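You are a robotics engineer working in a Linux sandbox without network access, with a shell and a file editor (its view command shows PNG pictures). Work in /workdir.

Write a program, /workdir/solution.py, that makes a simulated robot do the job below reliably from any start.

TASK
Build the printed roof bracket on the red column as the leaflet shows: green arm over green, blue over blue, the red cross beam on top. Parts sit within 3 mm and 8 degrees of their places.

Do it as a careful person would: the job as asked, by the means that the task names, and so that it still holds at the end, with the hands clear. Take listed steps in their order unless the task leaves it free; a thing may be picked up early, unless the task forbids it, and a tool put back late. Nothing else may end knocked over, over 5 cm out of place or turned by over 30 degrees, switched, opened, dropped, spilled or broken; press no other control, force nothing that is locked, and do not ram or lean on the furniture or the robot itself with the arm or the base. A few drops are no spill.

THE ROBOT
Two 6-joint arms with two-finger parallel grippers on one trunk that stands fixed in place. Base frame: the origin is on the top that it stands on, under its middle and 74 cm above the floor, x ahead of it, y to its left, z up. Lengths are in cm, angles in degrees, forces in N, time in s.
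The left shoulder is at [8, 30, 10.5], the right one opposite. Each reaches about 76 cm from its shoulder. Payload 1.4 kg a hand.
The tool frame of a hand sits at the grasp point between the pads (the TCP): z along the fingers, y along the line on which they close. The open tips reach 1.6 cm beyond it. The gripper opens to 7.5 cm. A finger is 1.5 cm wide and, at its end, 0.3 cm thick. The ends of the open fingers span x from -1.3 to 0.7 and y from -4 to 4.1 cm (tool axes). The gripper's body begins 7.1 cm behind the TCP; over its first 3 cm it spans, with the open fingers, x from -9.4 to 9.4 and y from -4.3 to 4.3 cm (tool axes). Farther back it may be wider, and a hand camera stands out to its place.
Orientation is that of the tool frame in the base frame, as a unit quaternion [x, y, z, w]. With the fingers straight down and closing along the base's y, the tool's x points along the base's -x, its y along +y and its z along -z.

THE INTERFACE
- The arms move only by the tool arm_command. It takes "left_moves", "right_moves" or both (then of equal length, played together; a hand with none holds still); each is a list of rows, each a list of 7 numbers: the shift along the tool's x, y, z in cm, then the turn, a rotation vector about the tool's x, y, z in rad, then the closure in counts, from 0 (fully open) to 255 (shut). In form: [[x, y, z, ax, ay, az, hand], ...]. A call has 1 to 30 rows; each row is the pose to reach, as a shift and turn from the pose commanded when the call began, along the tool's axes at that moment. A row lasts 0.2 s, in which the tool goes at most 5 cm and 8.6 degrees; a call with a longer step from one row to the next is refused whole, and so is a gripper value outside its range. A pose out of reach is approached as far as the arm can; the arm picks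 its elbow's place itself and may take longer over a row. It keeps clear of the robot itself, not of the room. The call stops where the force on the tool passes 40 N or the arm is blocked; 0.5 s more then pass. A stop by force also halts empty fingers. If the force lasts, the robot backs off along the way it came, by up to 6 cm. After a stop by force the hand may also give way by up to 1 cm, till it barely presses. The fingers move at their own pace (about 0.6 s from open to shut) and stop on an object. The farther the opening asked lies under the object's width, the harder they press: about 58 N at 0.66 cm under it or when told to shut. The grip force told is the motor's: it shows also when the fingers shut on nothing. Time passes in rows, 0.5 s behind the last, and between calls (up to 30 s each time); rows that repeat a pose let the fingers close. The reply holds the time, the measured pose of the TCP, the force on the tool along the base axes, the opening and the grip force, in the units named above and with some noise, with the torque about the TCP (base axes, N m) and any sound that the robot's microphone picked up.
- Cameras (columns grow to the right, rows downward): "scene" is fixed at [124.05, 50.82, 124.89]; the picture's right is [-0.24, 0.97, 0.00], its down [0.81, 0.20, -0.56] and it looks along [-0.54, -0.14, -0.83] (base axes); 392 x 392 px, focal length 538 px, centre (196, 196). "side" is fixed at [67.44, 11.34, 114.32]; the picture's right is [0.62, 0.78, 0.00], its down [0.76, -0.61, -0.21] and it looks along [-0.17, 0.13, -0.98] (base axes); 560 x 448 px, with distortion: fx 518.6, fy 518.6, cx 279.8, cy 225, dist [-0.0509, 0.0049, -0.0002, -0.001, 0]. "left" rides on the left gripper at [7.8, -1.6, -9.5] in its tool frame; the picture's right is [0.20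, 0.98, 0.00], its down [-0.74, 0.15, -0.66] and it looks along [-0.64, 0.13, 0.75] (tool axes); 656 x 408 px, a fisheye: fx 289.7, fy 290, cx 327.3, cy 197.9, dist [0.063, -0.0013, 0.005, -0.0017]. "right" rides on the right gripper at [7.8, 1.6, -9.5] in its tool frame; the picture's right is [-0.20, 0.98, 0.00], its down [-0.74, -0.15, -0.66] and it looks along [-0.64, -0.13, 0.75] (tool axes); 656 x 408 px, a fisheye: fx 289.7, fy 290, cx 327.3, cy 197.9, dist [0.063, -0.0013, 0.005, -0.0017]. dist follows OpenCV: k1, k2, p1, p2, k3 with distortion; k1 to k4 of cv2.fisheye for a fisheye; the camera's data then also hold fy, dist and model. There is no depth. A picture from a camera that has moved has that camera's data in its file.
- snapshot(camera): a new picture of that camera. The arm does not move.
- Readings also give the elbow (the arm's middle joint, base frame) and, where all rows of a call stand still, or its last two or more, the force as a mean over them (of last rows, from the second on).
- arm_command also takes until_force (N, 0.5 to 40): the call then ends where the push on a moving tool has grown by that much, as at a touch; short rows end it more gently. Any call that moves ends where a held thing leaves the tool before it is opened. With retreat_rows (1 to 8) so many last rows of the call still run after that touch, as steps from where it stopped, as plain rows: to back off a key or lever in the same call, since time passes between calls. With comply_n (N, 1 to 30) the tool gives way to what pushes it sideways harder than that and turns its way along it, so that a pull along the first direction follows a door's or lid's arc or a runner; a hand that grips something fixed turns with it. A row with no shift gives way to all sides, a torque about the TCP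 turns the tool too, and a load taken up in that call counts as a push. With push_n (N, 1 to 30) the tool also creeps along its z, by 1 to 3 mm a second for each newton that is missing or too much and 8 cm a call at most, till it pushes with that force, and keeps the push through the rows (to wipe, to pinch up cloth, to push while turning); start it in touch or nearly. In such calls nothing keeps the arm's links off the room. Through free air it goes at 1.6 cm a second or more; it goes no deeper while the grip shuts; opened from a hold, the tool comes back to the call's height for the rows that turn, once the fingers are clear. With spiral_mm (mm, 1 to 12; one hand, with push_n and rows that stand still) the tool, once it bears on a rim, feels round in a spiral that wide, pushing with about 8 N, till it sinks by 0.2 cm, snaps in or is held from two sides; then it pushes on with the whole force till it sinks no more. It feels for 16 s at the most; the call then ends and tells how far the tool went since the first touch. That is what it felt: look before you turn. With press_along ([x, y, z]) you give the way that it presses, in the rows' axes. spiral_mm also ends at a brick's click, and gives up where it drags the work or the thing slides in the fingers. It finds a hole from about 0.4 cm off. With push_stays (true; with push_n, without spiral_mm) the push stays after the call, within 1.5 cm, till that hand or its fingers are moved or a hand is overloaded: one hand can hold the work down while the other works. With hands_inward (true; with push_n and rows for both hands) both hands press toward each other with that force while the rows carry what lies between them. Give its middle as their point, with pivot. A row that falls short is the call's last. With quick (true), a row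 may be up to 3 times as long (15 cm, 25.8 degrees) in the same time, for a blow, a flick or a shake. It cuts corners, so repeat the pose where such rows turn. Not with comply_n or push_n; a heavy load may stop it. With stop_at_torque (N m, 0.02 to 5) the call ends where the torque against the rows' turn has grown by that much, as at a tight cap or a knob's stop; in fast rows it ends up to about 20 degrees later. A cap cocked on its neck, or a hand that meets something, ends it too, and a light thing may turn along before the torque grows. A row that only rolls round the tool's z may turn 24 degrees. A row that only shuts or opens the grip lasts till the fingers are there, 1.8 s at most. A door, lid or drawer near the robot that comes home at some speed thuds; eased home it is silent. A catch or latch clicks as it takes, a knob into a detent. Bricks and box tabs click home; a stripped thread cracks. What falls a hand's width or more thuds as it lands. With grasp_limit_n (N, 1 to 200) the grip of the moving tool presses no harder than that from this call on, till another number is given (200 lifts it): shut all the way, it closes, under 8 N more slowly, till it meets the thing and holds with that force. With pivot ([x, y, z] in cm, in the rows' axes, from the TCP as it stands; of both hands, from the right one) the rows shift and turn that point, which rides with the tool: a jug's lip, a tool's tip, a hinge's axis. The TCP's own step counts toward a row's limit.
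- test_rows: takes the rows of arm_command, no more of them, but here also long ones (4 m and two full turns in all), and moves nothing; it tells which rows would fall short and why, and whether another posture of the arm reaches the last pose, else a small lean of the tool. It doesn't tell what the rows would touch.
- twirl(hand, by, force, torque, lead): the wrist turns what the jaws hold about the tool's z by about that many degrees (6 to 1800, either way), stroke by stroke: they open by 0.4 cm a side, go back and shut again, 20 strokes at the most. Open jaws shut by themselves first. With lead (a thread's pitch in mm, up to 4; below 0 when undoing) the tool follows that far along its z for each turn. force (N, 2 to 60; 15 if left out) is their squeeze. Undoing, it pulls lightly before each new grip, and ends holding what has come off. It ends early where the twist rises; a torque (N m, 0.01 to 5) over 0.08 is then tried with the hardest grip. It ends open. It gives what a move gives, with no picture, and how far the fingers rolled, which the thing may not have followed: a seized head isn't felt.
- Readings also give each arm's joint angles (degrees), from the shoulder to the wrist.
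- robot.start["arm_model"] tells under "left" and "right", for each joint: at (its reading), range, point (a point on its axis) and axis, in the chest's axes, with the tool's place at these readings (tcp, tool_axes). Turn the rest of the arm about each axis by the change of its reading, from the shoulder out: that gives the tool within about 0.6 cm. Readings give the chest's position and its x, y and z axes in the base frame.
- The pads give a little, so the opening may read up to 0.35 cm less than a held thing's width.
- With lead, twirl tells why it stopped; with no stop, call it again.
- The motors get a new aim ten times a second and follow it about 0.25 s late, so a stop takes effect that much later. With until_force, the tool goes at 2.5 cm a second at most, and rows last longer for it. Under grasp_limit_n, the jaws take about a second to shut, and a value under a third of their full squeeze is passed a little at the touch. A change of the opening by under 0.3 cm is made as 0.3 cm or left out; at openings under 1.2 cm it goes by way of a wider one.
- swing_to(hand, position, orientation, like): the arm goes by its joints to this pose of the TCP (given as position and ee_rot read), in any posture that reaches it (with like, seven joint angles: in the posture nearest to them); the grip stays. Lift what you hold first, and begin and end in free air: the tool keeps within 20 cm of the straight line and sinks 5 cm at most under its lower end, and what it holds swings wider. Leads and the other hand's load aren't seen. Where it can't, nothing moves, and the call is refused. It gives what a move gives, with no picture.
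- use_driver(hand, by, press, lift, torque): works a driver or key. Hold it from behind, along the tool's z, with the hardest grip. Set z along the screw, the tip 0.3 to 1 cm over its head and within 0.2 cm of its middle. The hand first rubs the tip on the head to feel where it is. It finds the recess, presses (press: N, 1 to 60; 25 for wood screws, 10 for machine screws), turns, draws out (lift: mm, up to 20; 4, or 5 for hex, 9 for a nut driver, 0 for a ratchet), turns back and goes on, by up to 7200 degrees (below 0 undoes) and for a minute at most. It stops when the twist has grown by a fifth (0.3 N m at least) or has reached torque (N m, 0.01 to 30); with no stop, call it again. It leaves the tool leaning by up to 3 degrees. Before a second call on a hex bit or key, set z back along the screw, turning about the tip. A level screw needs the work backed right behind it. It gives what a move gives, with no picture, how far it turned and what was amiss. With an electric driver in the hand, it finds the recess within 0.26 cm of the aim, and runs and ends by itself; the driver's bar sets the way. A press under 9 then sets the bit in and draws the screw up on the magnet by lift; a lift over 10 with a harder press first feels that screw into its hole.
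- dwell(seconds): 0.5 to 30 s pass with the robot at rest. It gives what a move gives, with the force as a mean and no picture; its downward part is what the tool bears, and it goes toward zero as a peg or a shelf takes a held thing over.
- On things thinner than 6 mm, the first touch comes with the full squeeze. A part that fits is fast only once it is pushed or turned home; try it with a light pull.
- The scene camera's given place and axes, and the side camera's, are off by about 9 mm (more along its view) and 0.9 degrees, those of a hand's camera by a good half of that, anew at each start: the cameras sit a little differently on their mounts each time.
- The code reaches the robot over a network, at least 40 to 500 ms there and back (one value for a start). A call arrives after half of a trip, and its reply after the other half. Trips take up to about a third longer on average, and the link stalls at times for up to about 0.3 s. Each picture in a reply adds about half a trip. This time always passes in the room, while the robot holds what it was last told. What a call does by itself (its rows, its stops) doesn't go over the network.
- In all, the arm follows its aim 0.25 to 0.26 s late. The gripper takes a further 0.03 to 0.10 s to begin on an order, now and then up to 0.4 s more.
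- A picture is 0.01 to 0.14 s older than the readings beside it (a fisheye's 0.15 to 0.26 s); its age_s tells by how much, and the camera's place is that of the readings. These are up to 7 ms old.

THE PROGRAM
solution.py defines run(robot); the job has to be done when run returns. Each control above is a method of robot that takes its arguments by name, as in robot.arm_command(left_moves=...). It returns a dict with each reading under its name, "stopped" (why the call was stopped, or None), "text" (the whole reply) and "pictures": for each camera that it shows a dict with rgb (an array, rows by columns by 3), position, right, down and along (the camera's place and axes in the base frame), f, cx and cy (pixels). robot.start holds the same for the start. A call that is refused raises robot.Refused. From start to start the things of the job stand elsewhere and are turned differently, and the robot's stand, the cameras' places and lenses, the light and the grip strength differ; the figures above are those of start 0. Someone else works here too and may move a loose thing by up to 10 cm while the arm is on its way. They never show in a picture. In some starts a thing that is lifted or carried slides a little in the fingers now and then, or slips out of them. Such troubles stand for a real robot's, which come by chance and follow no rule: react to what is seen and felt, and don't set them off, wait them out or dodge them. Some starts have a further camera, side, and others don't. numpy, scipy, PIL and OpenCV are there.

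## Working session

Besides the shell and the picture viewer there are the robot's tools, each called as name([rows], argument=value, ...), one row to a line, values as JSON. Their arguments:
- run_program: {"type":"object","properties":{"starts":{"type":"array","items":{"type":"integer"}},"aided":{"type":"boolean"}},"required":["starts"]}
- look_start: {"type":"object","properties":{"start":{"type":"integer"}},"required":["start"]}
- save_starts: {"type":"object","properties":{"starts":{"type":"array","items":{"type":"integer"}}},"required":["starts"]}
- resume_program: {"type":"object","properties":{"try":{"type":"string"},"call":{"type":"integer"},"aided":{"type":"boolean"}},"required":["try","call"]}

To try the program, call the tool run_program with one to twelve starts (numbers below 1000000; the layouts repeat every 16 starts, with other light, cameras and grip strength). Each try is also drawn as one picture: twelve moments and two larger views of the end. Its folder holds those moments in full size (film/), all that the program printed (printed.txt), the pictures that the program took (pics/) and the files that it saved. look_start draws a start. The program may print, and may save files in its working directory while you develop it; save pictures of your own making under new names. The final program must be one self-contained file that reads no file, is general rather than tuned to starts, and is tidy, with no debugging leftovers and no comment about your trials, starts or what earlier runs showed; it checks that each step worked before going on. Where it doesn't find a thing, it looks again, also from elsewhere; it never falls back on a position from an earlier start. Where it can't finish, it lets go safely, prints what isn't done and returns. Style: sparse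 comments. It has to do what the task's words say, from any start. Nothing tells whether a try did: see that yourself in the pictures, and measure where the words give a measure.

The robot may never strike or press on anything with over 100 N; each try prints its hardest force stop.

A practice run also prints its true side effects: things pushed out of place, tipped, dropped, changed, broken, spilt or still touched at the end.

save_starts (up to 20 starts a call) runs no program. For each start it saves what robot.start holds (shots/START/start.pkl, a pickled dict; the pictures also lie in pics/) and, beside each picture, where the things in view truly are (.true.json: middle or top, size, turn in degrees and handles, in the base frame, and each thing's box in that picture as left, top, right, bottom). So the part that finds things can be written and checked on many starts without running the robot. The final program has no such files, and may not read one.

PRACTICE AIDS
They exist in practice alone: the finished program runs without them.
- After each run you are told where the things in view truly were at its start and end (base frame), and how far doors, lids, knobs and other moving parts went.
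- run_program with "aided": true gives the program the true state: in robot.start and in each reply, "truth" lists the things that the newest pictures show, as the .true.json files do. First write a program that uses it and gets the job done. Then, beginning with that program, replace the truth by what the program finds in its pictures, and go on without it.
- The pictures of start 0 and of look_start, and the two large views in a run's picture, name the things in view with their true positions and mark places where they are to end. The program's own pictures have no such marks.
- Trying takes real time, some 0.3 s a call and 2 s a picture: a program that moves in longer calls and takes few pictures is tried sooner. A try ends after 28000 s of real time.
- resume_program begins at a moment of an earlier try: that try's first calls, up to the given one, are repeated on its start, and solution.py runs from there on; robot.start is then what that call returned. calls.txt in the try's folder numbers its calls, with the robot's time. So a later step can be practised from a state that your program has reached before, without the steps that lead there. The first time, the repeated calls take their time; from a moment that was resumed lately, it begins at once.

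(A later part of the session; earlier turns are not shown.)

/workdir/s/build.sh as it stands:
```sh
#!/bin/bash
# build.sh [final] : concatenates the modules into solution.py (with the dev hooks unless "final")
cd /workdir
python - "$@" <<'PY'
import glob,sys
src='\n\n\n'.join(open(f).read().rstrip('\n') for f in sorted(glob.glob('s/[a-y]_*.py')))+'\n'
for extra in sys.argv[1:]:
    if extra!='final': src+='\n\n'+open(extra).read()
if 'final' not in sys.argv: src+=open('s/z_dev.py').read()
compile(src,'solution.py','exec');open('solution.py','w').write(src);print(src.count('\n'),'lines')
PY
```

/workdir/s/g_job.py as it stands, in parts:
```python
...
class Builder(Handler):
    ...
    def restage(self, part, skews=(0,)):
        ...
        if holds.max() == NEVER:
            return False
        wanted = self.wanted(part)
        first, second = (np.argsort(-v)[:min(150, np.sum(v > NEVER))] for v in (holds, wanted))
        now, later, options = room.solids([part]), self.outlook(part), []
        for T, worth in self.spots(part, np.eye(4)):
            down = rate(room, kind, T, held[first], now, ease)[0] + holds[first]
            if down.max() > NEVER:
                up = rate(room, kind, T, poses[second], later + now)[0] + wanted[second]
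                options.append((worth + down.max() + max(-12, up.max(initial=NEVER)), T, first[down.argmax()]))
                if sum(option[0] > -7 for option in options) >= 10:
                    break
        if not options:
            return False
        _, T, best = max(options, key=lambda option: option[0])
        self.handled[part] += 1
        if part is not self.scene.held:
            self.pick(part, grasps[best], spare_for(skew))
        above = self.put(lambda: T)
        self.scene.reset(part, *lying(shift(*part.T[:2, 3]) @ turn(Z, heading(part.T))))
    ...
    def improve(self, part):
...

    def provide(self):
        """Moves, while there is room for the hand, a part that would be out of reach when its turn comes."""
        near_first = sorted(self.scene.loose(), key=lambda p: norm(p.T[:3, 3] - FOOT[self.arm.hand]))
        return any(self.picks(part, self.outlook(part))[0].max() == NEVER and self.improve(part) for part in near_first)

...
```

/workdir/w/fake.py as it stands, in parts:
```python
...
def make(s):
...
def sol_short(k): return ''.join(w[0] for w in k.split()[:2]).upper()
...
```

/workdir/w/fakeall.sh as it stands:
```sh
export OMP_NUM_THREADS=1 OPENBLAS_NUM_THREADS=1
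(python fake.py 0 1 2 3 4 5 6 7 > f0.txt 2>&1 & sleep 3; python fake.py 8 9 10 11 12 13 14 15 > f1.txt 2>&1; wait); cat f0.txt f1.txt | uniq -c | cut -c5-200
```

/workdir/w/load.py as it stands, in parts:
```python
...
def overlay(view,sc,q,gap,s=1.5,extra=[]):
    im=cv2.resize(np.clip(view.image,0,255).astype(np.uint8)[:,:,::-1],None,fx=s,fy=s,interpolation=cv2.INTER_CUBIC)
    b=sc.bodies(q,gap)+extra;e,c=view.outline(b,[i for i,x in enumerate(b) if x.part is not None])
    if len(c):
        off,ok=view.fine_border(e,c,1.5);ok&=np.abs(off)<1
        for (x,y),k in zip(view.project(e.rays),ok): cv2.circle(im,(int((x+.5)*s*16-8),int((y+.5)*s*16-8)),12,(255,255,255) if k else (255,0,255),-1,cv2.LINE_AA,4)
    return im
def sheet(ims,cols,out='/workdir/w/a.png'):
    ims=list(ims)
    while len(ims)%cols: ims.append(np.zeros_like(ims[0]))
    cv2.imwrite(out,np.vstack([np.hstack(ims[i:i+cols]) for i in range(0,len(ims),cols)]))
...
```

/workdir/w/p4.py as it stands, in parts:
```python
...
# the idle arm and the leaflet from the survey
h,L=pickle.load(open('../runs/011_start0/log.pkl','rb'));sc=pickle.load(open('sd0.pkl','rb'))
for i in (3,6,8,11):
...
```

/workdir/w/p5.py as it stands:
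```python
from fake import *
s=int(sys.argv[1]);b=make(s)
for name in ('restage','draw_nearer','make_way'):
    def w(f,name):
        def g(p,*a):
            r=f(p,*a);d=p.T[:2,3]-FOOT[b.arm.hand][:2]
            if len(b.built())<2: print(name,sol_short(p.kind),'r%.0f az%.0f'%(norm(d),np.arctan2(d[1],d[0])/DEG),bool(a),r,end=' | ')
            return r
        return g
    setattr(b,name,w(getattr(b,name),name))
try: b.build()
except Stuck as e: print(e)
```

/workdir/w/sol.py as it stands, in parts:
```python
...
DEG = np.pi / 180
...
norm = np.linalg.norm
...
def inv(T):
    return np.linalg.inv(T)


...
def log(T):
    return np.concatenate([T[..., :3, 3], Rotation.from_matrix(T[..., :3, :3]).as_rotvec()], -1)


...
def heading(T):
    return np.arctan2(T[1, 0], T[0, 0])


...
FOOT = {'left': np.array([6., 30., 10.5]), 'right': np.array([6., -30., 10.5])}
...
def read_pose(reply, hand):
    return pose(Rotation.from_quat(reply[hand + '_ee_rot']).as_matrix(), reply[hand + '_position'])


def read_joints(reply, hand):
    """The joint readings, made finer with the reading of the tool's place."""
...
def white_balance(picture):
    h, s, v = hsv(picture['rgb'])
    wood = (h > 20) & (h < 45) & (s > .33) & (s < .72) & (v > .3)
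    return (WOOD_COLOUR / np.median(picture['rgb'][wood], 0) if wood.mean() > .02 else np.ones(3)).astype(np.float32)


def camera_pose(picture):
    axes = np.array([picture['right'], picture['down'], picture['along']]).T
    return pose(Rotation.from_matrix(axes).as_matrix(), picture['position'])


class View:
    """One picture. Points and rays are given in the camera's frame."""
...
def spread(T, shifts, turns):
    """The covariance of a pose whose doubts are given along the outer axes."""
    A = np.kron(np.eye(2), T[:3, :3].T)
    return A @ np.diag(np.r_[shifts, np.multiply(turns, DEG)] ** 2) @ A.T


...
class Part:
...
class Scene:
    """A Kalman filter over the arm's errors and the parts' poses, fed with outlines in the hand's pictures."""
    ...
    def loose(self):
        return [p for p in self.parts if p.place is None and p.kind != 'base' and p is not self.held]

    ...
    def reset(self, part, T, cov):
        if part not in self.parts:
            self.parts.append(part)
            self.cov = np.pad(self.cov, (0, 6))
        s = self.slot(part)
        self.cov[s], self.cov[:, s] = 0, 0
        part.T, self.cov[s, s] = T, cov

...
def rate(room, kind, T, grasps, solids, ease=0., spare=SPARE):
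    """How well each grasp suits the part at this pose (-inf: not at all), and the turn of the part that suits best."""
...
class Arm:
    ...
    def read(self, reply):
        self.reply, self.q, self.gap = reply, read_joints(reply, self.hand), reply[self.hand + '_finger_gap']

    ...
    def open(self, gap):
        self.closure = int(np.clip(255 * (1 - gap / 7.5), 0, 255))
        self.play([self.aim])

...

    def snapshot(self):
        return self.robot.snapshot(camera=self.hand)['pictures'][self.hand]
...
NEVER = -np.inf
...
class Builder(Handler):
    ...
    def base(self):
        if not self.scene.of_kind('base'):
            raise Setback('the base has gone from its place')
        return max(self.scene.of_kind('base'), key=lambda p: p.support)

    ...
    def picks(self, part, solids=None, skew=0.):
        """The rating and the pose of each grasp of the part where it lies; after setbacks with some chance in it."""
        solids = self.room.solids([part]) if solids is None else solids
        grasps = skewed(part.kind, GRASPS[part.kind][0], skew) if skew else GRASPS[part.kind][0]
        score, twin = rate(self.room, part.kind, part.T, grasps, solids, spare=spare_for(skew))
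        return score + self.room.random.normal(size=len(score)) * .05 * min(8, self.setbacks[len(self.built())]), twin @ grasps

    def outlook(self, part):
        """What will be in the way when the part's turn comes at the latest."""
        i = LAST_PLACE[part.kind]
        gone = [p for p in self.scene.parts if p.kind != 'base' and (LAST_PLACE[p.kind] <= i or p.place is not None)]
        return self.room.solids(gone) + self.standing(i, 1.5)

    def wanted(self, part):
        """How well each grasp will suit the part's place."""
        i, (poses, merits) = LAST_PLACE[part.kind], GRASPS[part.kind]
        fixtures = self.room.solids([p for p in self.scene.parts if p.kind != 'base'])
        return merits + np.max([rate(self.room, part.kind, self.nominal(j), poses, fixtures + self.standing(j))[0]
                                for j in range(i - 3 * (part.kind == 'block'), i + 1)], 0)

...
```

```bash
cd /workdir/w && cat p1.py | head -40; cat load.py; export OMP_NUM_THREADS=1; cat > p6.py <<'E'
from fake import *
b=make(9);sc=b.scene
f=FOOT[sc.hand]
print('base',b.base().T[:2,3]-f[:2],heading(b.base().T)/DEG)
for p in sc.loose():
    d=p.T[:2,3]-f[:2]
    s,_=b.picks(p,b.outlook(p));s2,_=b.picks(p)
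    print(sol_short(p.kind),'r%.0f az%.0f yaw%.0f'%(norm(d),np.arctan2(d[1],d[0])/DEG,heading(p.T)/DEG),'out',(s>NEVER).sum(),round(s.max(),2),'now',(s2>NEVER).sum(),round(s2.max(),2),'shared',round((s+b.wanted(p)).max(),2),round(b.wanted(p).max(),2))
E
python p6.py; python fake.py 9 | uniq -c | cut -c1-250
```

```text
from load import *
def true_scene(s):
    tr=truth_of(s);base=[T for k,T in tr if k=='base'][0];h='left' if base[1,3]>0 else 'right';o='right' if h=='left' else 'left'
    st=pickle.load(open(f'/workdir/shots/{s}/start.pkl','rb'))
    sc=Scene(h,inv(read_pose(st,h))@camera_pose(st['pictures'][h]))
    for k,T in tr:
        if k=='leaflet': sc.leaflet=T@shift(y=-9.65)
        else: sc.reset(Part(k,T),*lying(T))
    return sc,Room(sc,o,read_joints(st,o)),base
if __name__=='__main__':
  print({k:g.poses.shape[:2] for k,g in GRASPS.items()})
  for s in range(16):
    t=time.time();sc,room,base=true_scene(s)
    st=lambda n,skip=None:[x for i,p in enumerate(PLACES[:n]) if i!=skip for x in solids_of(p.kind,base@p.pose)]
    fixed=room.solids(sc.loose());W=[]
    for i,p in enumerate(PLACES):
        n=7 if 3<=i<7 else 13 if 9<=i<13 else i
        W.append(rate_grasps(room,p.kind,base@p.pose,fixed+st(n,i)).max(0)+GRASPS[p.kind].merits)
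    print(s,'place',' '.join('%.1f'%w.max() for w in W))
    order={p.kind:i for i,p in enumerate(PLACES)};out=[]
    for p in sorted(sc.loose(),key=lambda p:order[p.kind]):
        r=norm(p.T[:2,3]-FOOT[sc.hand][:2])
        if p.kind=='block':
            gone=[o for o in sc.loose() if order[o.kind]<3]
            a=rate_grasps(room,p.kind,p.T,room.solids([p])).max(0);b=rate_grasps(room,p.kind,p.T,room.solids([p]+gone)+st(7)).max(0)
            c=rate_grasps(room,p.kind,p.T,room.solids([o for o in sc.loose() if o.kind!='cross beam'])+st(13)).max(0)
            out.append('b%d:%s%s%s/%d%d'%(r,*['n' if x.max()>-9 else '-' for x in(a,b,c)],sum((b+W[i]).max()>-9 for i in range(3,7)),sum((c+W[i]).max()>-9 for i in range(9,13))))
        else:
            i=order[p.kind];gone=[o for o in sc.loose() if order[o.kind]<=i]
            a=rate_grasps(room,p.kind,p.T,room.solids([p])).max(0);b=rate_grasps(room,p.kind,p.T,room.solids(gone)+st(i)).max(0)
            out.append('%s%d:%s%s/%.1f'%(''.join(w[0] for w in p.kind.split()[:2]).upper(),r,*['n' if x.max()>-9 else '-' for x in(a,b)],(b+W[i]).max()))
    print('  ',' '.join(out).replace('-inf','X'),'t%.0f'%(time.time()-t))
import sys,time,pickle,json,glob,os
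import numpy as np
np.set_printoptions(precision=2,suppress=True,linewidth=190)
SRC=''.join(open(f).read() for f in sorted(glob.glob('/workdir/s/[a-y]_*.py')))
open('/workdir/w/sol.py','w').write(SRC)
sys.path.insert(0,'/workdir/w')
from sol import *
import sol
NAME={'cap block':'cap','bearing block':'block','column base':'base'}
def truth_of(s):
    out={}
    for f in glob.glob(f'/workdir/shots/{s%16}/pics/*.true.json')+glob.glob(f'/workdir/shots/{s%16+16}/pics/*.true.json'):
        for x in json.load(open(f))['things']: out[(x['name'],tuple(x['centre']))]=x
    return [(NAME.get(x['name'],x['name']),shift(*x['centre'][:2])@turn(Z,x['yaw']*DEG)) for x in out.values()]
def overlay(view,sc,q,gap,s=1.5,extra=[]):
    im=cv2.resize(np.clip(view.image,0,255).astype(np.uint8)[:,:,::-1],None,fx=s,fy=s,interpolation=cv2.INTER_CUBIC)
    b=sc.bodies(q,gap)+extra;e,c=view.outline(b,[i for i,x in enumerate(b) if x.part is not None])
    if len(c):
        off,ok=view.fine_border(e,c,1.5);ok&=np.abs(off)<1
        for (x,y),k in zip(view.project(e.rays),ok): cv2.circle(im,(int((x+.5)*s*16-8),int((y+.5)*s*16-8)),12,(255,255,255) if k else (255,0,255),-1,cv2.LINE_AA,4)
    return im
def sheet(ims,cols,out='/workdir/w/a.png'):
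    ims=list(ims)
    while len(ims)%cols: ims.append(np.zeros_like(ims[0]))
    cv2.imwrite(out,np.vstack([np.hstack(ims[i:i+cols]) for i in range(0,len(ims),cols)]))
def compare(sc,s):
    tr=[t for t in truth_of(s) if t[0]!='leaflet'];pairs=[]
    for p in sc.parts:
        c=[T for k,T in tr if k==p.kind];T=min(c,key=lambda T:distance(T,p.T));pairs.append((p,T))
    A=np.array([p.T[:2,3] for p,T in pairs]);B=np.array([T[:2,3] for p,T in pairs]);ok=norm(A-B,axis=1)<6
    a,b=A[ok]-A[ok].mean(0),B[ok]-B[ok].mean(0);th=np.arctan2((a[:,0]*b[:,1]-a[:,1]*b[:,0]).sum(),(a*b).sum())
    G=shift(*B[ok].mean(0))@turn(Z,th)@shift(*-A[ok].mean(0))
    return G,[(p.kind,*np.round(np.array(misfit(p.kind,G@p.T,T))/[1,DEG],1).tolist(),p.lead) for p,T in pairs]
base [42.1  0.7] 40.0
C r26 az-69 yaw108 out 56 -0.0 now 56 -0.0 shared 1.68 1.71
SG r23 az3 yaw-130 out 293 -0.0 now 293 -0.0 shared 1.18 1.22
SB r13 az-38 yaw-147 out 282 -0.0 now 254 -0.0 shared 1.07 1.22
B r51 az-29 yaw-130 out 13 -0.03 now 9 -0.03 shared 1.01 1.58
B r39 az-58 yaw-51 out 30 -0.0 now 28 -0.0 shared 1.18 1.58
B r49 az-40 yaw-61 out 22 -0.03 now 18 -0.03 shared 1.18 1.58
B r46 az-47 yaw-180 out 18 -0.0 now 17 -0.0 shared 1.18 1.58
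LG r22 az-28 yaw45 out 325 -0.0 now 295 -0.0 shared 1.39 1.49
LB r33 az-38 yaw-171 out 338 -0.0 now 281 -0.0 shared 0.25 0.48
B r50 az-12 yaw9 out 0 -inf now 7 -0.03 shared -inf 1.58
B r40 az-21 yaw-132 out 19 -0.01 now 26 -0.0 shared 1.23 1.58
B r64 az-4 yaw-162 out 1 -1.28 now 0 -inf shared -0.01 1.58
B r75 az6 yaw-174 out 0 -inf now 0 -inf shared -inf 1.58
CB r61 az19 yaw-28 out 0 -inf now 14 -0.4 shared -inf 1.38
     11 no way to bring a block to its place
      1 STUCK no way to bring a block to its place
      1 9 B* CB* dB75-9 dB67-10 dB57-9 B* C SG SB B B B B LG LB B B B dB64-10 calls 281 rows 2003 t55
```

```bash
cd /workdir && python - <<'E'
p='s/g_job.py';s=open(p).read()
s=s.replace("return any(self.picks(part, self.outlook(part))[0].max() == NEVER and self.improve(part) for part in near_first)",
"return any(np.sum(self.picks(part, self.outlook(part))[0] > -1.1) < 3 and self.improve(part) for part in near_first)")
open(p,'w').write(s)
E
cd w && bash fakeall.sh; cd .. && s/build.sh
```

```text
  1 0 B* B* dB65-10 B* dB69-10 B* C SG SB B B B B LG LB B B B B CB calls 311 rows 2117 t25
  1 1 B* B* B* B* B* B* B* B* B* B* B* B* dB69-10 B* B* B* B* B* B* B* B* C SG SB B B B B LG LB B B B B CB calls 542 rows 3368 t65
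  1 2 B* B* dB68-10 B* dB73-10 dB67-4 B~ B* B* B* B* B* B* dB76-9 dB67-9 B* C SG SB B B B B LG LB B B B B CB calls 443 rows 2994 t56
  1 3 B* B* B* B* B* B* C SG SB B B B B LG LB B B B B CB calls 323 rows 2213 t25
  1 4 B* B* SG~ B* dB70-10 dB60-8 B* dB73-10 dB66-10 B* C SG SB B B B B LG LB B B B B CB calls 359 rows 2572 t31
  1 5 B* B* dB66-10 B* dB70-10 B* dB76-10 dB66-10 dB56-4 B~ C SG SB B B B B LG LB B B B B CB calls 353 rows 2611 t42
  1 6 B* B* B* B* B* dB65-10 B* C SG SB B B B B LG LB B B* B B* B B CB* CB calls 377 rows 2478 t32
  1 7 B* CB* dB69-10 B* C SG SB B B B B LG LB B B B B CB calls 287 rows 2045 t30
  1 8 B* B* CB* dB69-10 B* C SG SB B B B B LG LB B B B B CB calls 302 rows 2236 t34
  1 9 B* CB* B* dB75-9 dB67-10 dB57-7 B* C SG SB B B B B LG LB B B B B CB calls 320 rows 2309 t41
  1 10 B* C SG SB B B B B LG LB B B B B* B CB calls 260 rows 1752 t14
  1 11 B* C SG SB B B B B LG LB B B B B CB calls 248 rows 1705 t22
  1 12 B* dB67-10 B* C SG SB B B B B LG LB B B B B CB calls 272 rows 1918 t24
  1 13 B* dB66-10 C SG SB B B B B LG LB B B B* B B CB calls 272 rows 1791 t16
  1 14 B* B* B* B* B* B* B* B* B* B* B* dB74-9 dB65-10 B* C SG SB B B B B LG LB B B B B CB calls 431 rows 2847 t55
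  1 15 B* dB61-10 B* dB65-10 B* CB* C SG SB B B B B LG LB B B B B CB calls 311 rows 2195 t28
1959 lines
```

```bash
cd /workdir/w && export OMP_NUM_THREADS=1; (python p5.py 1 | cut -c1-1500 > f0.txt &  sleep 2; python p5.py 14 | cut -c1-1500 > f1.txt; wait); cat f0.txt; echo; cat f1.txt
```

```text
restage B r37 az21 False True | restage B r21 az-73 False True | restage B r46 az-57 False True | restage B r55 az-7 False True | restage B r59 az-5 False True | restage B r55 az-9 False True | restage B r58 az-2 False True | restage B r59 az-5 False True | restage B r60 az-3 False True | restage B r61 az-0 False True | restage B r60 az-3 False True | restage B r52 az27 False True | restage B r69 az-0 False False | draw_nearer B r59 az-0 False True | restage B r58 az-2 False True | restage B r57 az-5 False True | restage B r59 az-6 False True | restage B r58 az-4 False True | restage B r59 az-2 False True | restage B r59 az-1 False True | restage B r59 az-1 False True | restage B r60 az-1 False True | 

restage B r38 az-57 False True | restage B r47 az-60 False True | restage B r60 az-1 False True | restage B r61 az-3 False True | restage B r60 az-1 False True | restage B r60 az-4 False True | restage B r61 az-3 False True | restage B r61 az-2 False True | restage B r61 az4 False True | restage B r61 az-2 False True | restage B r57 az-8 False True | restage B r74 az5 False False | draw_nearer B r65 az3 False True | restage B r65 az3 False False | draw_nearer B r56 az0 False True | restage B r23 az-74 False True | 
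```

```bash
cd /workdir && python - <<'E'
p='s/g_job.py';s=open(p).read()
s=s.replace("""        return any(np.sum(self.picks(part, self.outlook(part))[0] > -1.1) < 3 and self.improve(part) for part in near_first)""",
"""        return any(self.awkward(part) and self.improve(part) for part in near_first)""")
s=s.replace("""    def provide(self):
""","""    def awkward(self, part):
        score = self.picks(part, self.outlook(part))[0]
        return score.max() == NEVER or (self.handled[part] < 3 and np.sum(score > -1.1) < 3)

    def provide(self):
""")
s=s.replace("""                up = rate(room, kind, T, poses[second], later + now)[0] + wanted[second]
                options.append((worth + down.max() + max(-12, up.max(initial=NEVER)), T, first[down.argmax()]))
                if sum(option[0] > -7 for option in options) >= 10:""","""                up = rate(room, kind, T, poses[second], later + now)[0]
                worth += down.max() + (up + wanted[second]).max(initial=-12) - 3 * (np.sum(up > -1) < 4)
                options.append((worth, T, first[down.argmax()]))
                if sum(option[0] > 0 for option in options) >= 8:""")
open(p,'w').write(s)
E
cd w && bash fakeall.sh; cd .. && s/build.sh
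```

```text
  1 0 B* B* dB65-10 B* dB69-10 B* C SG SB B B B B LG LB B B B B CB calls 311 rows 2130 t28
  1 1 B* B* B* B* dB69-10 B* C SG SB B B B B LG LB B B B B CB calls 317 rows 2294 t32
  1 2 B* B* dB68-10 B* dB73-10 dB67-4 B~ dB76-8 dB68-7 B* C SG SB B B B B LG LB B B B B CB calls 353 rows 2489 t46
  1 3 B* B* B* B* C SG SB B B B B LG LB B B B B CB calls 293 rows 2032 t21
  1 4 B* B* SG~ B* dB70-10 dB60-8 B* dB73-10 dB66-10 B* C SG SB B B B B LG LB B B B B CB calls 359 rows 2505 t30
  1 5 B* B* dB66-10 B* dB70-10 B* dB76-10 dB66-10 dB56-4 B~ C SG SB B B B B LG LB B B B B CB calls 353 rows 2636 t40
  1 6 B* B* B* B* B* B* C SG SB B B B B LG LB B B B B CB* CB calls 338 rows 2223 t29
  1 7 B* CB* dB69-10 B* C SG SB B B B B LG LB B B B B CB calls 287 rows 2018 t23
  1 8 B* B* CB* dB69-9 B* C SG SB B B B B LG LB B B B B CB calls 299 rows 2187 t42
  1 9 B* CB* B* dB75-10 dB66-10 B* C SG SB B B B B LG LB B B B B CB calls 311 rows 2313 t35
  1 10 B* C SG SB B B B B LG LB B B B B* B CB calls 260 rows 1752 t14
  1 11 B* C SG SB B B B B LG LB B B B B CB calls 248 rows 1705 t22
  1 12 B* dB67-10 B* C SG SB B B B B LG LB B B B B CB calls 272 rows 1918 t26
  1 13 B* dB66-10 C SG SB B B B B LG LB B B B* B B CB calls 272 rows 1791 t16
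  1 14 B* B* B* dB74-9 dB65-10 B* C SG SB B B B B LG LB B B B B CB calls 311 rows 2167 t32
  1 15 B* dB61-10 B* dB65-10 B* CB* C SG SB B B B B LG LB B B B B CB calls 311 rows 2195 t28
1964 lines
```

```bash
cd /workdir && s/build.sh && ls runs
```

```text
1964 lines
002_start1
003_start0
004_start0
005_start0
006_start0
007_start0
008_start0
008_start1
009_start1
011_start0
011_start11
011_start13
011_start3
011_start5
011_start9
012_start11
012_start6
```

run_program(starts=[6,0,2,4], aided=true)

```text
start 6: the program ran to its end; ended at 830 s after 490 calls; force stops 0; side effects: dg long blue is still touched; picture: runs/013_start6/film.png
truly, at the start (base frame, cm): column base middle [44.9, 39.4, 4.1], turned 23.0 degrees; cap block middle [18.8, -0.9, 1.5], turned 164.0 degrees; short green arm middle [33.1, 17.9, 1.6], turned 36.0 degrees; short blue arm middle [34.0, 10.4, 1.6], turned -142.0 degrees; bearing block middle [43.9, 12.4, 1.1], turned 46.0 degrees; bearing block middle [62.3, 22.1, 1.1], turned 17.0 degrees; bearing block middle [51.0, 19.9, 1.1], turned -152.0 degrees; bearing block middle [33.6, 31.6, 1.1], turned 60.0 degrees; long green arm middle [16.4, 24.0, 1.6], turned -145.0 degrees; long blue arm middle [26.8, 19.2, 1.6], turned 40.0 degrees; bearing block middle [63.4, 31.6, 1.1], turned 39.0 degrees; bearing block middle [64.0, 41.0, 1.1], turned 103.0 degrees; bearing block middle [70.9, 34.2, 1.1], turned 105.0 degrees; bearing block middle [54.5, 29.1, 1.1], turned 177.0 degrees; cross beam middle [71.9, 61.2, 1.0], turned 27.0 degrees; leaflet middle [26.5, 60.6, 13.3], turned 51.0 degrees
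truly, at the end (base frame, cm): column base middle [44.9, 39.4, 4.1], turned 23.0 degrees; cap block middle [44.9, 39.4, 8.7], turned -67.0 degrees; short green arm middle [44.9, 39.4, 10.6], turned 23.0 degrees; short blue arm middle [44.9, 39.5, 10.6], turned 114.0 degrees; bearing block middle [40.5, 37.6, 12.5], turned 23.0 degrees; bearing block middle [42.9, 43.9, 12.5], turned -67.0 degrees; bearing block middle [51.0, 19.9, 1.1], turned -152.0 degrees; bearing block middle [46.8, 35.1, 12.5], turned 114.0 degrees; long green arm middle [44.9, 39.5, 14.2], turned -157.0 degrees; long blue arm middle [44.9, 39.5, 17.9], turned -67.0 degrees; bearing block middle [57.2, 27.1, 1.1], turned 37.0 degrees; bearing block middle [51.2, 57.3, 1.1], turned 101.0 degrees; bearing block middle [56.0, 49.4, 1.1], turned 144.0 degrees; bearing block middle [49.3, 41.4, 12.5], turned -157.0 degrees; cross beam middle [40.0, 23.6, 1.0], turned 42.0 degrees; leaflet middle [26.5, 60.6, 13.3], turned 51.0 degrees
the block does not show where it was
out of reach
the cap does not go in
the block does not show where it was
the block does not show where it was
the base does not show where it was
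the base does not show where it was
the base does not show where it was
the base does not show where it was
the base does not show where it was
the base does not show where it was
the base does not show where it was
the base does not show where it was
the base does not show where it was
the base does not show where it was
the base does not show where it was
 handling of the above exception, another exception occurred:

Traceback (most recent call last):
  File "solution.py", line 1957, in run
    _run(_Rec(robot))
    ~~~~^^^^^^^^^^^^^
  File "solution.py", line 1887, in run
    Builder(robot).build()
    ~~~~~~~~~~~~~~~~~~~~^^
  File "solution.py", line 1882, in build
    raise Stuck(str(error))
<run_path>.Stuck: the base does not show where it was

calls 490 looks 111 sim 829 cpu 86 real 838

start 0: the program ran to its end; ended at 809 s after 427 calls; force stops 0; side effects: dg block1 is still touched; picture: runs/013_start0/film.png
truly, at the start (base frame, cm): column base middle [45.7, 35.3, 4.1], turned 47.0 degrees; cap block middle [27.4, -5.2, 1.5], turned -67.0 degrees; short green arm middle [42.2, 10.0, 1.6], turned 160.0 degrees; short blue arm middle [55.7, 22.5, 1.6], turned 134.0 degrees; bearing block middle [22.0, 7.1, 1.1], turned -74.0 degrees; bearing block middle [34.0, 7.7, 1.1], turned -26.0 degrees; bearing block middle [47.1, 21.4, 1.1], turned -22.0 degrees; bearing block middle [30.7, 33.3, 1.1], turned -31.0 degrees; long green arm middle [19.4, 22.6, 1.6], turned 25.0 degrees; long blue arm middle [32.1, 19.0, 1.6], turned 59.0 degrees; bearing block middle [57.2, 27.9, 1.1], turned -170.0 degrees; bearing block middle [33.8, 44.2, 1.1], turned 157.0 degrees; bearing block middle [74.4, 36.8, 1.1], turned 119.0 degrees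; bearing block middle [71.3, 32.4, 1.1], turned 58.0 degrees; cross beam middle [61.1, 51.3, 1.0], turned 85.0 degrees; leaflet middle [27.0, 60.3, 13.3], turned 46.0 degrees
truly, at the end (base frame, cm): column base middle [45.7, 35.3, 4.1], turned 47.0 degrees; cap block middle [45.7, 35.3, 8.7], turned 137.0 degrees; short green arm middle [45.8, 35.3, 10.6], turned -133.0 degrees; short blue arm middle [45.8, 35.3, 10.6], turned 137.0 degrees; bearing block middle [22.0, 7.1, 1.1], turned -74.0 degrees; bearing block middle [42.4, 38.5, 17.5], turned -43.0 degrees; bearing block middle [49.0, 38.8, 12.5], turned 48.0 degrees; bearing block middle [30.7, 33.3, 1.1], turned -31.0 degrees; long green arm middle [19.4, 22.6, 1.6], turned 25.0 degrees; long blue arm middle [32.1, 19.0, 1.6], turned 59.0 degrees; bearing block middle [17.5, -8.6, 1.1], turned 107.0 degrees; bearing block middle [14.5, 2.7, 1.1], turned 100.0 degrees; bearing block middle [52.4, 59.2, 1.1], turned -161.0 degrees; bearing block middle [49.4, 32.0, 12.5], turned 137.0 degrees; cross beam middle [61.1, 51.3, 1.0], turned 85.0 degrees; leaflet middle [27.0, 60.3, 13.3], turned 46.0 degrees
the block does not show where it was
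the block does not show where it was
the cap does not go in
the block does not show in the fingers as it should
the block does not show in the fingers as it should
the block does not show where it was
the block does not show where it was
the block does not show where it was
the block does not show where it was
the block does not show in the fingers as it should
the block does not show in the fingers as it should
the block does not show in the fingers as it should
the block does not show in the fingers as it should
the block does not show in the fingers as it should
the block does not show in the fingers as it should
the block does not show in the fingers as it should
 above exception, another exception occurred:

Traceback (most recent call last):
  File "solution.py", line 1957, in run
    _run(_Rec(robot))
    ~~~~^^^^^^^^^^^^^
  File "solution.py", line 1887, in run
    Builder(robot).build()
    ~~~~~~~~~~~~~~~~~~~~^^
  File "solution.py", line 1882, in build
    raise Stuck(str(error))
<run_path>.Stuck: the block does not show in the fingers as it should

calls 427 looks 95 sim 808 cpu 63 real 769

start 2: the program ran to its end; ended at 463 s after 224 calls; force stops 0; side effects: dg block5 is still touched; picture: runs/013_start2/film.png
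truly, at the start (base frame, cm): column base middle [45.7, 33.9, 4.1], turned 45.0 degrees; cap block middle [17.4, 6.4, 1.5], turned 159.0 degrees; short green arm middle [35.1, 19.3, 1.6], turned 27.0 degrees; short blue arm middle [44.9, 12.8, 1.6], turned 22.0 degrees; bearing block middle [29.0, 6.8, 1.1], turned -37.0 degrees; bearing block middle [52.8, 22.3, 1.1], turned 56.0 degrees; bearing block middle [34.2, 3.3, 1.1], turned -78.0 degrees; bearing block middle [20.7, -2.8, 1.1], turned -121.0 degrees; long green arm middle [25.7, 29.1, 1.6], turned -128.0 degrees; long blue arm middle [29.7, 22.6, 1.6], turned 45.0 degrees; bearing block middle [65.2, 27.3, 1.1], turned -15.0 degrees; bearing block middle [80.3, 44.2, 1.1], turned -65.0 degrees; bearing block middle [73.2, 38.7, 1.1], turned 30.0 degrees; bearing block middle [74.6, 56.1, 1.1], turned 130.0 degrees; cross beam middle [59.9, 52.3, 1.0], turned 93.0 degrees; leaflet middle [28.1, 61.1, 13.3], turned 51.0 degrees
truly, at the end (base frame, cm): column base middle [45.7, 33.9, 4.1], turned 45.0 degrees; cap block middle [17.4, 6.4, 1.5], turned 159.0 degrees; short green arm middle [35.1, 19.3, 1.6], turned 27.0 degrees; short blue arm middle [44.9, 12.8, 1.6], turned 22.0 degrees; bearing block middle [29.0, 6.8, 1.1], turned -37.0 degrees; bearing block middle [15.7, -10.2, 1.1], turned -15.0 degrees; bearing block middle [34.2, 3.3, 1.1], turned -78.0 degrees; bearing block middle [20.7, -2.8, 1.1], turned -121.0 degrees; long green arm middle [25.7, 29.1, 1.6], turned -128.0 degrees; long blue arm middle [29.7, 22.6, 1.6], turned 45.0 degrees; bearing block middle [44.3, 48.8, 1.1], turned -5.0 degrees; bearing block middle [63.0, 40.7, 1.2], turned -49.0 degrees; bearing block middle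 [42.6, 57.2, 1.1], turned 61.0 degrees; bearing block middle [51.1, 59.3, 1.1], turned 173.0 degrees; cross beam middle [58.6, 52.9, 1.0], turned 91.0 degrees; leaflet middle [27.9, 61.3, 13.3], turned 51.0 degrees
the block does not show where it was
the block does not show where it was
the block does not show in the fingers as it should
the block does not show in the fingers as it should
the block does not show in the fingers as it should
the block does not show in the fingers as it should
the block does not show in the fingers as it should
the block does not show in the fingers as it should
the block does not show in the fingers as it should
the block does not show in the fingers as it should
the block does not show where it was
handling of the above exception, another exception occurred:

Traceback (most recent call last):
  File "solution.py", line 1957, in run
    _run(_Rec(robot))
    ~~~~^^^^^^^^^^^^^
  File "solution.py", line 1887, in run
    Builder(robot).build()
    ~~~~~~~~~~~~~~~~~~~~^^
  File "solution.py", line 1882, in build
    raise Stuck(str(error))
<run_path>.Stuck: the block does not show where it was

calls 224 looks 58 sim 463 cpu 68 real 440

start 4: the program ran to its end; ended at 465 s after 212 calls; force stops 0; side effects: none; picture: runs/013_start4/film.png
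truly, at the start (base frame, cm): column base middle [45.1, 35.8, 4.1], turned 43.0 degrees; cap block middle [25.7, 10.1, 1.5], turned 120.0 degrees; short green arm middle [56.0, 19.0, 1.6], turned -100.0 degrees; short blue arm middle [41.7, 18.6, 1.6], turned 15.0 degrees; bearing block middle [30.3, 3.8, 1.1], turned -95.0 degrees; bearing block middle [27.3, -5.3, 1.1], turned 106.0 degrees; bearing block middle [38.3, 27.2, 1.1], turned -38.0 degrees; bearing block middle [47.1, 10.9, 1.1], turned -141.0 degrees; long green arm middle [26.3, 35.8, 1.6], turned 53.0 degrees; long blue arm middle [25.7, 20.3, 1.6], turned 40.0 degrees; bearing block middle [75.3, 41.8, 1.1], turned -130.0 degrees; bearing block middle [56.1, 29.7, 1.1], turned -28.0 degrees; bearing block middle [68.3, 30.8, 1.1], turned -147.0 degrees; bearing block middle [75.3, 52.5, 1.1], turned 164.0 degrees; cross beam middle [60.7, 53.3, 1.0], turned 94.0 degrees; leaflet middle [27.7, 62.0, 13.3], turned 50.0 degrees
truly, at the end (base frame, cm): column base middle [45.1, 35.8, 4.1], turned 43.0 degrees; cap block middle [25.7, 10.1, 1.5], turned 120.0 degrees; short green arm middle [57.8, 28.6, 1.6], turned -130.0 degrees; short blue arm middle [41.7, 18.6, 1.6], turned 15.0 degrees; bearing block middle [30.3, 3.8, 1.1], turned -95.0 degrees; bearing block middle [27.3, -5.3, 1.1], turned 106.0 degrees; bearing block middle [16.9, 4.8, 1.1], turned -109.0 degrees; bearing block middle [47.1, 10.9, 1.1], turned -141.0 degrees; long green arm middle [26.3, 35.8, 1.6], turned 53.0 degrees; long blue arm middle [25.7, 20.3, 1.6], turned 40.0 degrees; bearing block middle [45.4, 55.8, 1.1], turned -162.0 degrees; bearing block middle [37.8, 9.7, 1.1], turned 171.0 degrees; bearing block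 middle [18.2, -4.7, 1.1], turned 82.0 degrees; bearing block middle [74.1, 50.6, 1.5], turned 148.0 degrees; cross beam middle [60.7, 53.3, 1.0], turned 94.0 degrees
the block does not show in the fingers as it should
the block does not show in the fingers as it should
the block does not show in the fingers as it should
the block does not show in the fingers as it should
the block does not show in the fingers as it should
the block does not show in the fingers as it should
the block does not show in the fingers as it should
the block does not show in the fingers as it should
no room for the fingers at the block
the block does not show where it was
the block does not show where it was
handling of the above exception, another exception occurred:

Traceback (most recent call last):
  File "solution.py", line 1957, in run
    _run(_Rec(robot))
    ~~~~^^^^^^^^^^^^^
  File "solution.py", line 1887, in run
    Builder(robot).build()
    ~~~~~~~~~~~~~~~~~~~~^^
  File "solution.py", line 1882, in build
    raise Stuck(str(error))
<run_path>.Stuck: the block does not show where it was

calls 212 looks 55 sim 464 cpu 47 real 423
```

```bash
cd /workdir && grep -v "glide\|travel" runs/013_start4/dev.txt | cut -c1-170 | head -120
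```

```text
   4    6.3   look n=6  B:0.67/24
   6   10.3   look n=7  B:0.00/99 B:0.69/26
   8   16.9   look n=10 
  10   20.6   look n=12 
  12   24.8   look n=14  B:0.00/99 B:0.57/21
  14   29.5   look n=14 
  16   33.8   look n=14 
  18   39.4   look n=14 
  20   42.7   look n=15 
  22   46.8   look n=15  B:0.52/21 B:0.00/99 B:0.58/26
  24   50.7   look n=15  B:0.45/22 B:0.56/27 B:0.48/27
  26   57.5   look n=15  P:0.54/85 B:0.55/55
  28   62.1   look n=15  B:0.62/56
  30   66.7   look n=15  P:0.57/86
  30   66.7 PICK 0.8 block [37.47 27.48 -0.  ] grasp [ 0.49 -0.    2.04] lean 8 [ -7.  16. 109.  46.  -6. -34.]
  33   73.7   look n=15 
  34   76.8     home 0.68 [0.5 -0.4 1.7 -0.1 -0.5 0.0]
  37   80.8   look n=15  C:0.58/31 P:0.58/209
  38   83.0     home 0.48 [-0.2 -0.4 -0.1 0.0 0.2 0.1]
  40   87.7   gap 2.94
  40   87.7 PUT [16.15  4.76  0.  ]
  42   91.5   look n=15 held 0.95/64 [-0.2 0.3 -0.2 0.2 0.2 0.1]
  49  104.0   look n=15 
  49  104.0 PICK 0.8 block [55.44 30.17 -0.01] grasp [0.   0.57 1.97] lean 15 [-1. 54. 48. 68. 11. 57.]
  52  114.2   look n=15  P:0.69/256
  56  120.8     home 1.49 [1.1 1.0 2.0 -0.3 -0.4 0.2]
  59  124.5   look n=15  P:0.57/196
  61  128.1     home 0.41 [0.2 0.4 0.2 0.1 -0.3 0.0]
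  63  132.9   gap 2.94
  63  132.9 PUT [37.05 10.05  0.  ]
  65  139.4   look n=15 held 0.90/63 [0.6 0.3 0.3 -0.0 -0.5 0.3]
  72  151.7   look n=15 
  72  151.7 PICK 1.0827433388230814 short green arm [55.31 19.41  0.02] grasp [-2.57  0.1   2.34] lean 15 [-15.  49.  57.  64.  13.  91.]
  75  162.4   look n=15  B:0.63/19 P:0.47/40
  76  165.4     home 0.82 [-0.2 -0.8 -2.3 -0.1 0.5 -0.1]
  79  169.2   look n=15 
  81  172.5     home 0.23 [-0.1 0.2 -1.0 -0.1 -0.0 0.1]
  83  177.2   gap 1.72
  83  177.2 PUT [56.73 29.08  0.  ]
  85  179.8   look n=15 held 0.91/67 [0.7 0.5 1.0 -0.3 0.3 0.3]
  92  192.0   look n=15 
  92  192.0 PICK 0.8 block [67.54 31.46 -0.03] grasp [-0.78  0.    1.86] lean 45 [-4. 58. 49. 31. 23. 24.]
  95  197.9   look n=15 
  97  202.2     home 0.64 [-0.5 0.4 -0.3 0.2 0.2 -0.1]
 100  205.9   look n=15 
 104  212.4     home 0.91 [-0.7 -0.6 -1.7 0.1 0.1 -0.0]
 106  217.6   gap 2.94
 106  217.6 PUT [17.27 -5.43  0.  ]
 108  223.7   look n=15 held 0.00/99 [0.0 0.0 0.0 0.0 -0.0 0.0] B:0.00/99 B:0.64/55
 108  223.7 SETBACK the block does not show in the fingers as it should
 108  223.7 PUT [16.74 -3.7   0.  ]
 110  231.4   look n=15 held 0.00/99 [0.0 0.0 0.0 0.0 -0.0 0.0] B:0.00/99
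 110  231.4 SETBACK the block does not show in the fingers as it should
 110  231.4 PUT [16.84 -5.23  0.  ]
 112  239.1   look n=15 held 0.50/72 [3.5 0.2 1.8 0.2 -1.3 0.2] B:0.50/72 B:0.62/65
 112  239.1 SETBACK the block does not show in the fingers as it should
 112  239.1 PUT [17.75 -5.08  0.  ]
 114  246.5   look n=15 held 0.47/72 [3.4 0.2 2.0 0.2 -0.9 0.3] B:0.47/72
 114  246.5 SETBACK the block does not show in the fingers as it should
 114  246.5 PUT [16.5  -7.65  0.  ]
 116  250.2   look n=15 held 0.47/66 [3.3 0.2 2.1 0.2 -0.7 0.2] B:0.47/66
 116  250.2 SETBACK the block does not show in the fingers as it should
 116  250.2 PUT [19.4  -9.89  0.  ]
 118  255.5   look n=15 held 0.47/72 [3.4 0.2 2.1 0.2 -0.8 0.2] B:0.47/72
 118  255.5 SETBACK the block does not show in the fingers as it should
 118  255.5 PUT [ 19.27 -10.59   0.  ]
 120  258.9   look n=15 held 0.47/72 [3.4 0.2 2.1 0.2 -1.0 0.3] B:0.47/72 B:0.67/55
 120  258.9 SETBACK the block does not show in the fingers as it should
 120  258.9 PUT [ 16.92 -11.34   0.  ]
 122  265.1   look n=15 held 0.49/73 [3.2 0.2 2.3 0.2 -0.8 0.3] B:0.49/73
 122  265.1 SETBACK the block does not show in the fingers as it should
 122  265.1 PUT [17.45 -4.64  0.  ]
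 124  268.9   look n=15 held 0.54/74 [3.3 0.3 2.2 0.1 -0.7 0.2] B:0.54/74
 131  281.7   look n=15  B:0.67/63
 131  281.7 DRAG block [74.36 42.6  -0.02] r 69.5 [-9.83 -1.81  0.  ] [  5.  72.  35.  16.   2. -91.]
 135  294.9   look n=15 
 139  301.4   look n=15  B:0.70/86
 142  305.7     home 0.88 [-0.0 0.9 2.1 0.1 0.1 -0.2]
 147  317.6   look n=15  B:0.61/59
 147  317.6 DRAGGED [64.96 41.66 -0.01] [ 0. -0.  1.] (0.6101694915254238, 59) 28
 147  317.6 PICK 0.8 block [64.96 41.66 -0.01] grasp [-0.74  0.    1.96] lean 38 [ 7. 62. 38. 45. 18. 25.]
 151  330.9   look n=15 
 151  330.9 SETBACK no room for the fingers at the block
 151  330.9 DRAG block [64.97 41.7  -0.01] r 60.1 [-8.07 -3.98  0.  ] [  2.  62.  41.  40.  17. -67.]
 154  341.7   look n=15 
 158  347.5   look n=15 
 161  351.9     home 0.54 [-0.4 0.4 3.4 -0.0 -0.3 0.1]
 166  363.3   look n=15  B:0.64/74
 166  363.3 SETBACK the block does not show where it was
 167  367.1 DRAG block [56.57 39.09 -0.01] r 51.4 [-2.46  1.71  0.  ] [  2.  34.  92.  14.   9. -78.]
 170  373.8   look n=15  B:0.53/32
 174  380.1   look n=15  B:0.68/87
 174  380.1     home 0.39 [-0.2 0.3 2.9 0.2 -0.1 0.1]
 179  390.0   look n=15  P:0.68/102
 179  390.0 DRAGGED [53.73 39.43 -0.02] [-0. -0.  1.] (0.7209302325581395, 43) 9
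 179  390.0 PICK 0.8 block [53.73 39.43 -0.02] grasp [-0.57  0.    2.22] lean 15 [10. 48. 59. 56.  0.  6.]
 182  401.8   look n=15 
 184  407.1     home 0.50 [-0.3 0.3 -0.8 0.2 0.0 0.2]
 187  411.0   look n=15 
 188  413.1     home 0.37 [0.2 -0.2 0.5 -0.1 -0.3 -0.2]
 190  418.4   gap 2.94
 190  418.4 PUT [44.15 56.28  0.  ]
 192  421.3   look n=15 held 0.88/67 [0.1 0.2 -0.1 0.1 0.5 0.1]
 199  433.6   look n=15 
 199  433.6 DRAG block [74.18 53.35 -0.01] r 72.1 [-4.4  -8.98  0.  ] [  16.   74.   33.   11.  -11. -100.]
 202  444.7   look n=15  B:0.68/81
 206  450.3   look n=15  B:0.55/77
 207  452.2     home 0.73 [0.4 -0.6 -2.0 -0.5 -0.0 0.1]
 212  464.0   look n=14  SG:0.65/23
 212  464.0 SETBACK the block does not show where it was
 212  464.0 Traceback (most recent call last):
  File "solution.py", line 1870, in build
    if self.advance():
       ~~~~~~~~~~~~^^
  File "solution.py", line 1856, in advance
    elif not self.provide():
             ~~~~~~~~~~~~^^
  File "solution.py", line 1733, in provide
    return any(self.awkward(part) and self.improve(part) for part in near_first)
  File "solution.py", line 1733, in <genexpr>
```

```bash
cd /workdir/w && ls && cat > show.py <<'E'
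# show.py RUN [-s scale] [-c x0,y0,x1,y1] [-n] idx... : pictures at the given log lengths with the believed outlines
from load import *
import argparse
def load_run(run):
    d=glob.glob(f'/workdir/runs/{run}*')[0] if not os.path.isdir(f'/workdir/runs/{run}') else f'/workdir/runs/{run}'
    return pickle.load(open(d+'/log.pkl','rb'))
def picture(LOG,n,hand):
    p=dict(LOG[n-1][2]['pictures'][hand]);p['rgb']=cv2.imdecode(p['rgb'],1);return p
def gain_of(LOG,hand):
    n=next(i for i,l in enumerate(LOG) if l[0]=='snapshot');return white_balance(picture(LOG,n+1,hand))
def scene_at(R,n,before=False):
    st,LOG,ST,leaf,h=R
    S=[s for s in ST if s[0]<=n-before][-1]
    sc=Scene(h,inv(read_pose(st,h))@camera_pose(st['pictures'][h]));sc.leaflet=leaf;sc.errors=S[3].copy()
    for k,T,place,held in S[4]:
        p=Part(k,T);p.place=place;sc.reset(p,T,spread(T,(.1,.1,.1),(1,1,1)))
        if held: sc.held=p
    r=[l[2] for l in LOG[:n] if isinstance(l[2],dict) and h+'_position' in l[2]][-1]
    return sc,read_joints(r,h),r[h+'_finger_gap']
if __name__=='__main__':
    a=argparse.ArgumentParser();a.add_argument('run');a.add_argument('idx',nargs='+',type=int);a.add_argument('-s',type=float,default=1.)
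    a.add_argument('-c',default=None);a.add_argument('-n',action='store_true');a.add_argument('-k',type=int,default=2);a=a.parse_args()
    R=load_run(a.run);g=gain_of(R[1],R[4]);ims=[]
    for n in a.idx:
        sc,q,gap=scene_at(R,n);v=View(picture(R[1],n,R[4]),g)
        im=cv2.resize(np.clip(v.image,0,255).astype(np.uint8)[:,:,::-1],None,fx=a.s,fy=a.s,interpolation=cv2.INTER_CUBIC) if a.n else overlay(v,sc,q,gap,a.s)
        if a.c: x0,y0,x1,y1=[int(int(x)*a.s) for x in a.c.split(',')];im=im[y0:y1,x0:x1]
        im=np.ascontiguousarray(im);cv2.putText(im,str(n),(4,16),0,.5,(255,255,0),1);ims.append(im)
    sheet(ims,min(a.k,len(ims)))
E
python show.py 013_start4 100 108 112 124 -s 2 -c 200,130,480,380
```

```text
a.png
b.png
ba.pkl
ba.py
ba_out.pkl
cal0.pkl
cam.py
col.py
crop.py
dry.py
edge.py
f0.txt
f1.txt
fake.py
fakeall.sh
fin.py
g1.py
geo.py
k0.pkl
kin.py
km.py
lib0.py
load.py
mos.py
mos_scene0.png
mos_scene1.png
mos_side0.png
mos_side1.png
ov.py
ov.txt
p1.py
p2.py
p3.py
p4.py
p5.py
p6.py
plot.py
plot0.png
plot1.png
s7.pkl
sc0.pkl
sc11.pkl
sc13.pkl
sc3.pkl
sc5.pkl
sc9.pkl
sd0.pkl
sd11.pkl
sd13.pkl
sd3.pkl
sd5.pkl
sd9.pkl
sol.py
survey_run.py
t1.py
t10.py
t2.py
t3.py
t4.py
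t5.py
t6.py
t7.py
t8.py
t9.py
tile.py
v1.py
v2.py
v3.py
v4.py
```

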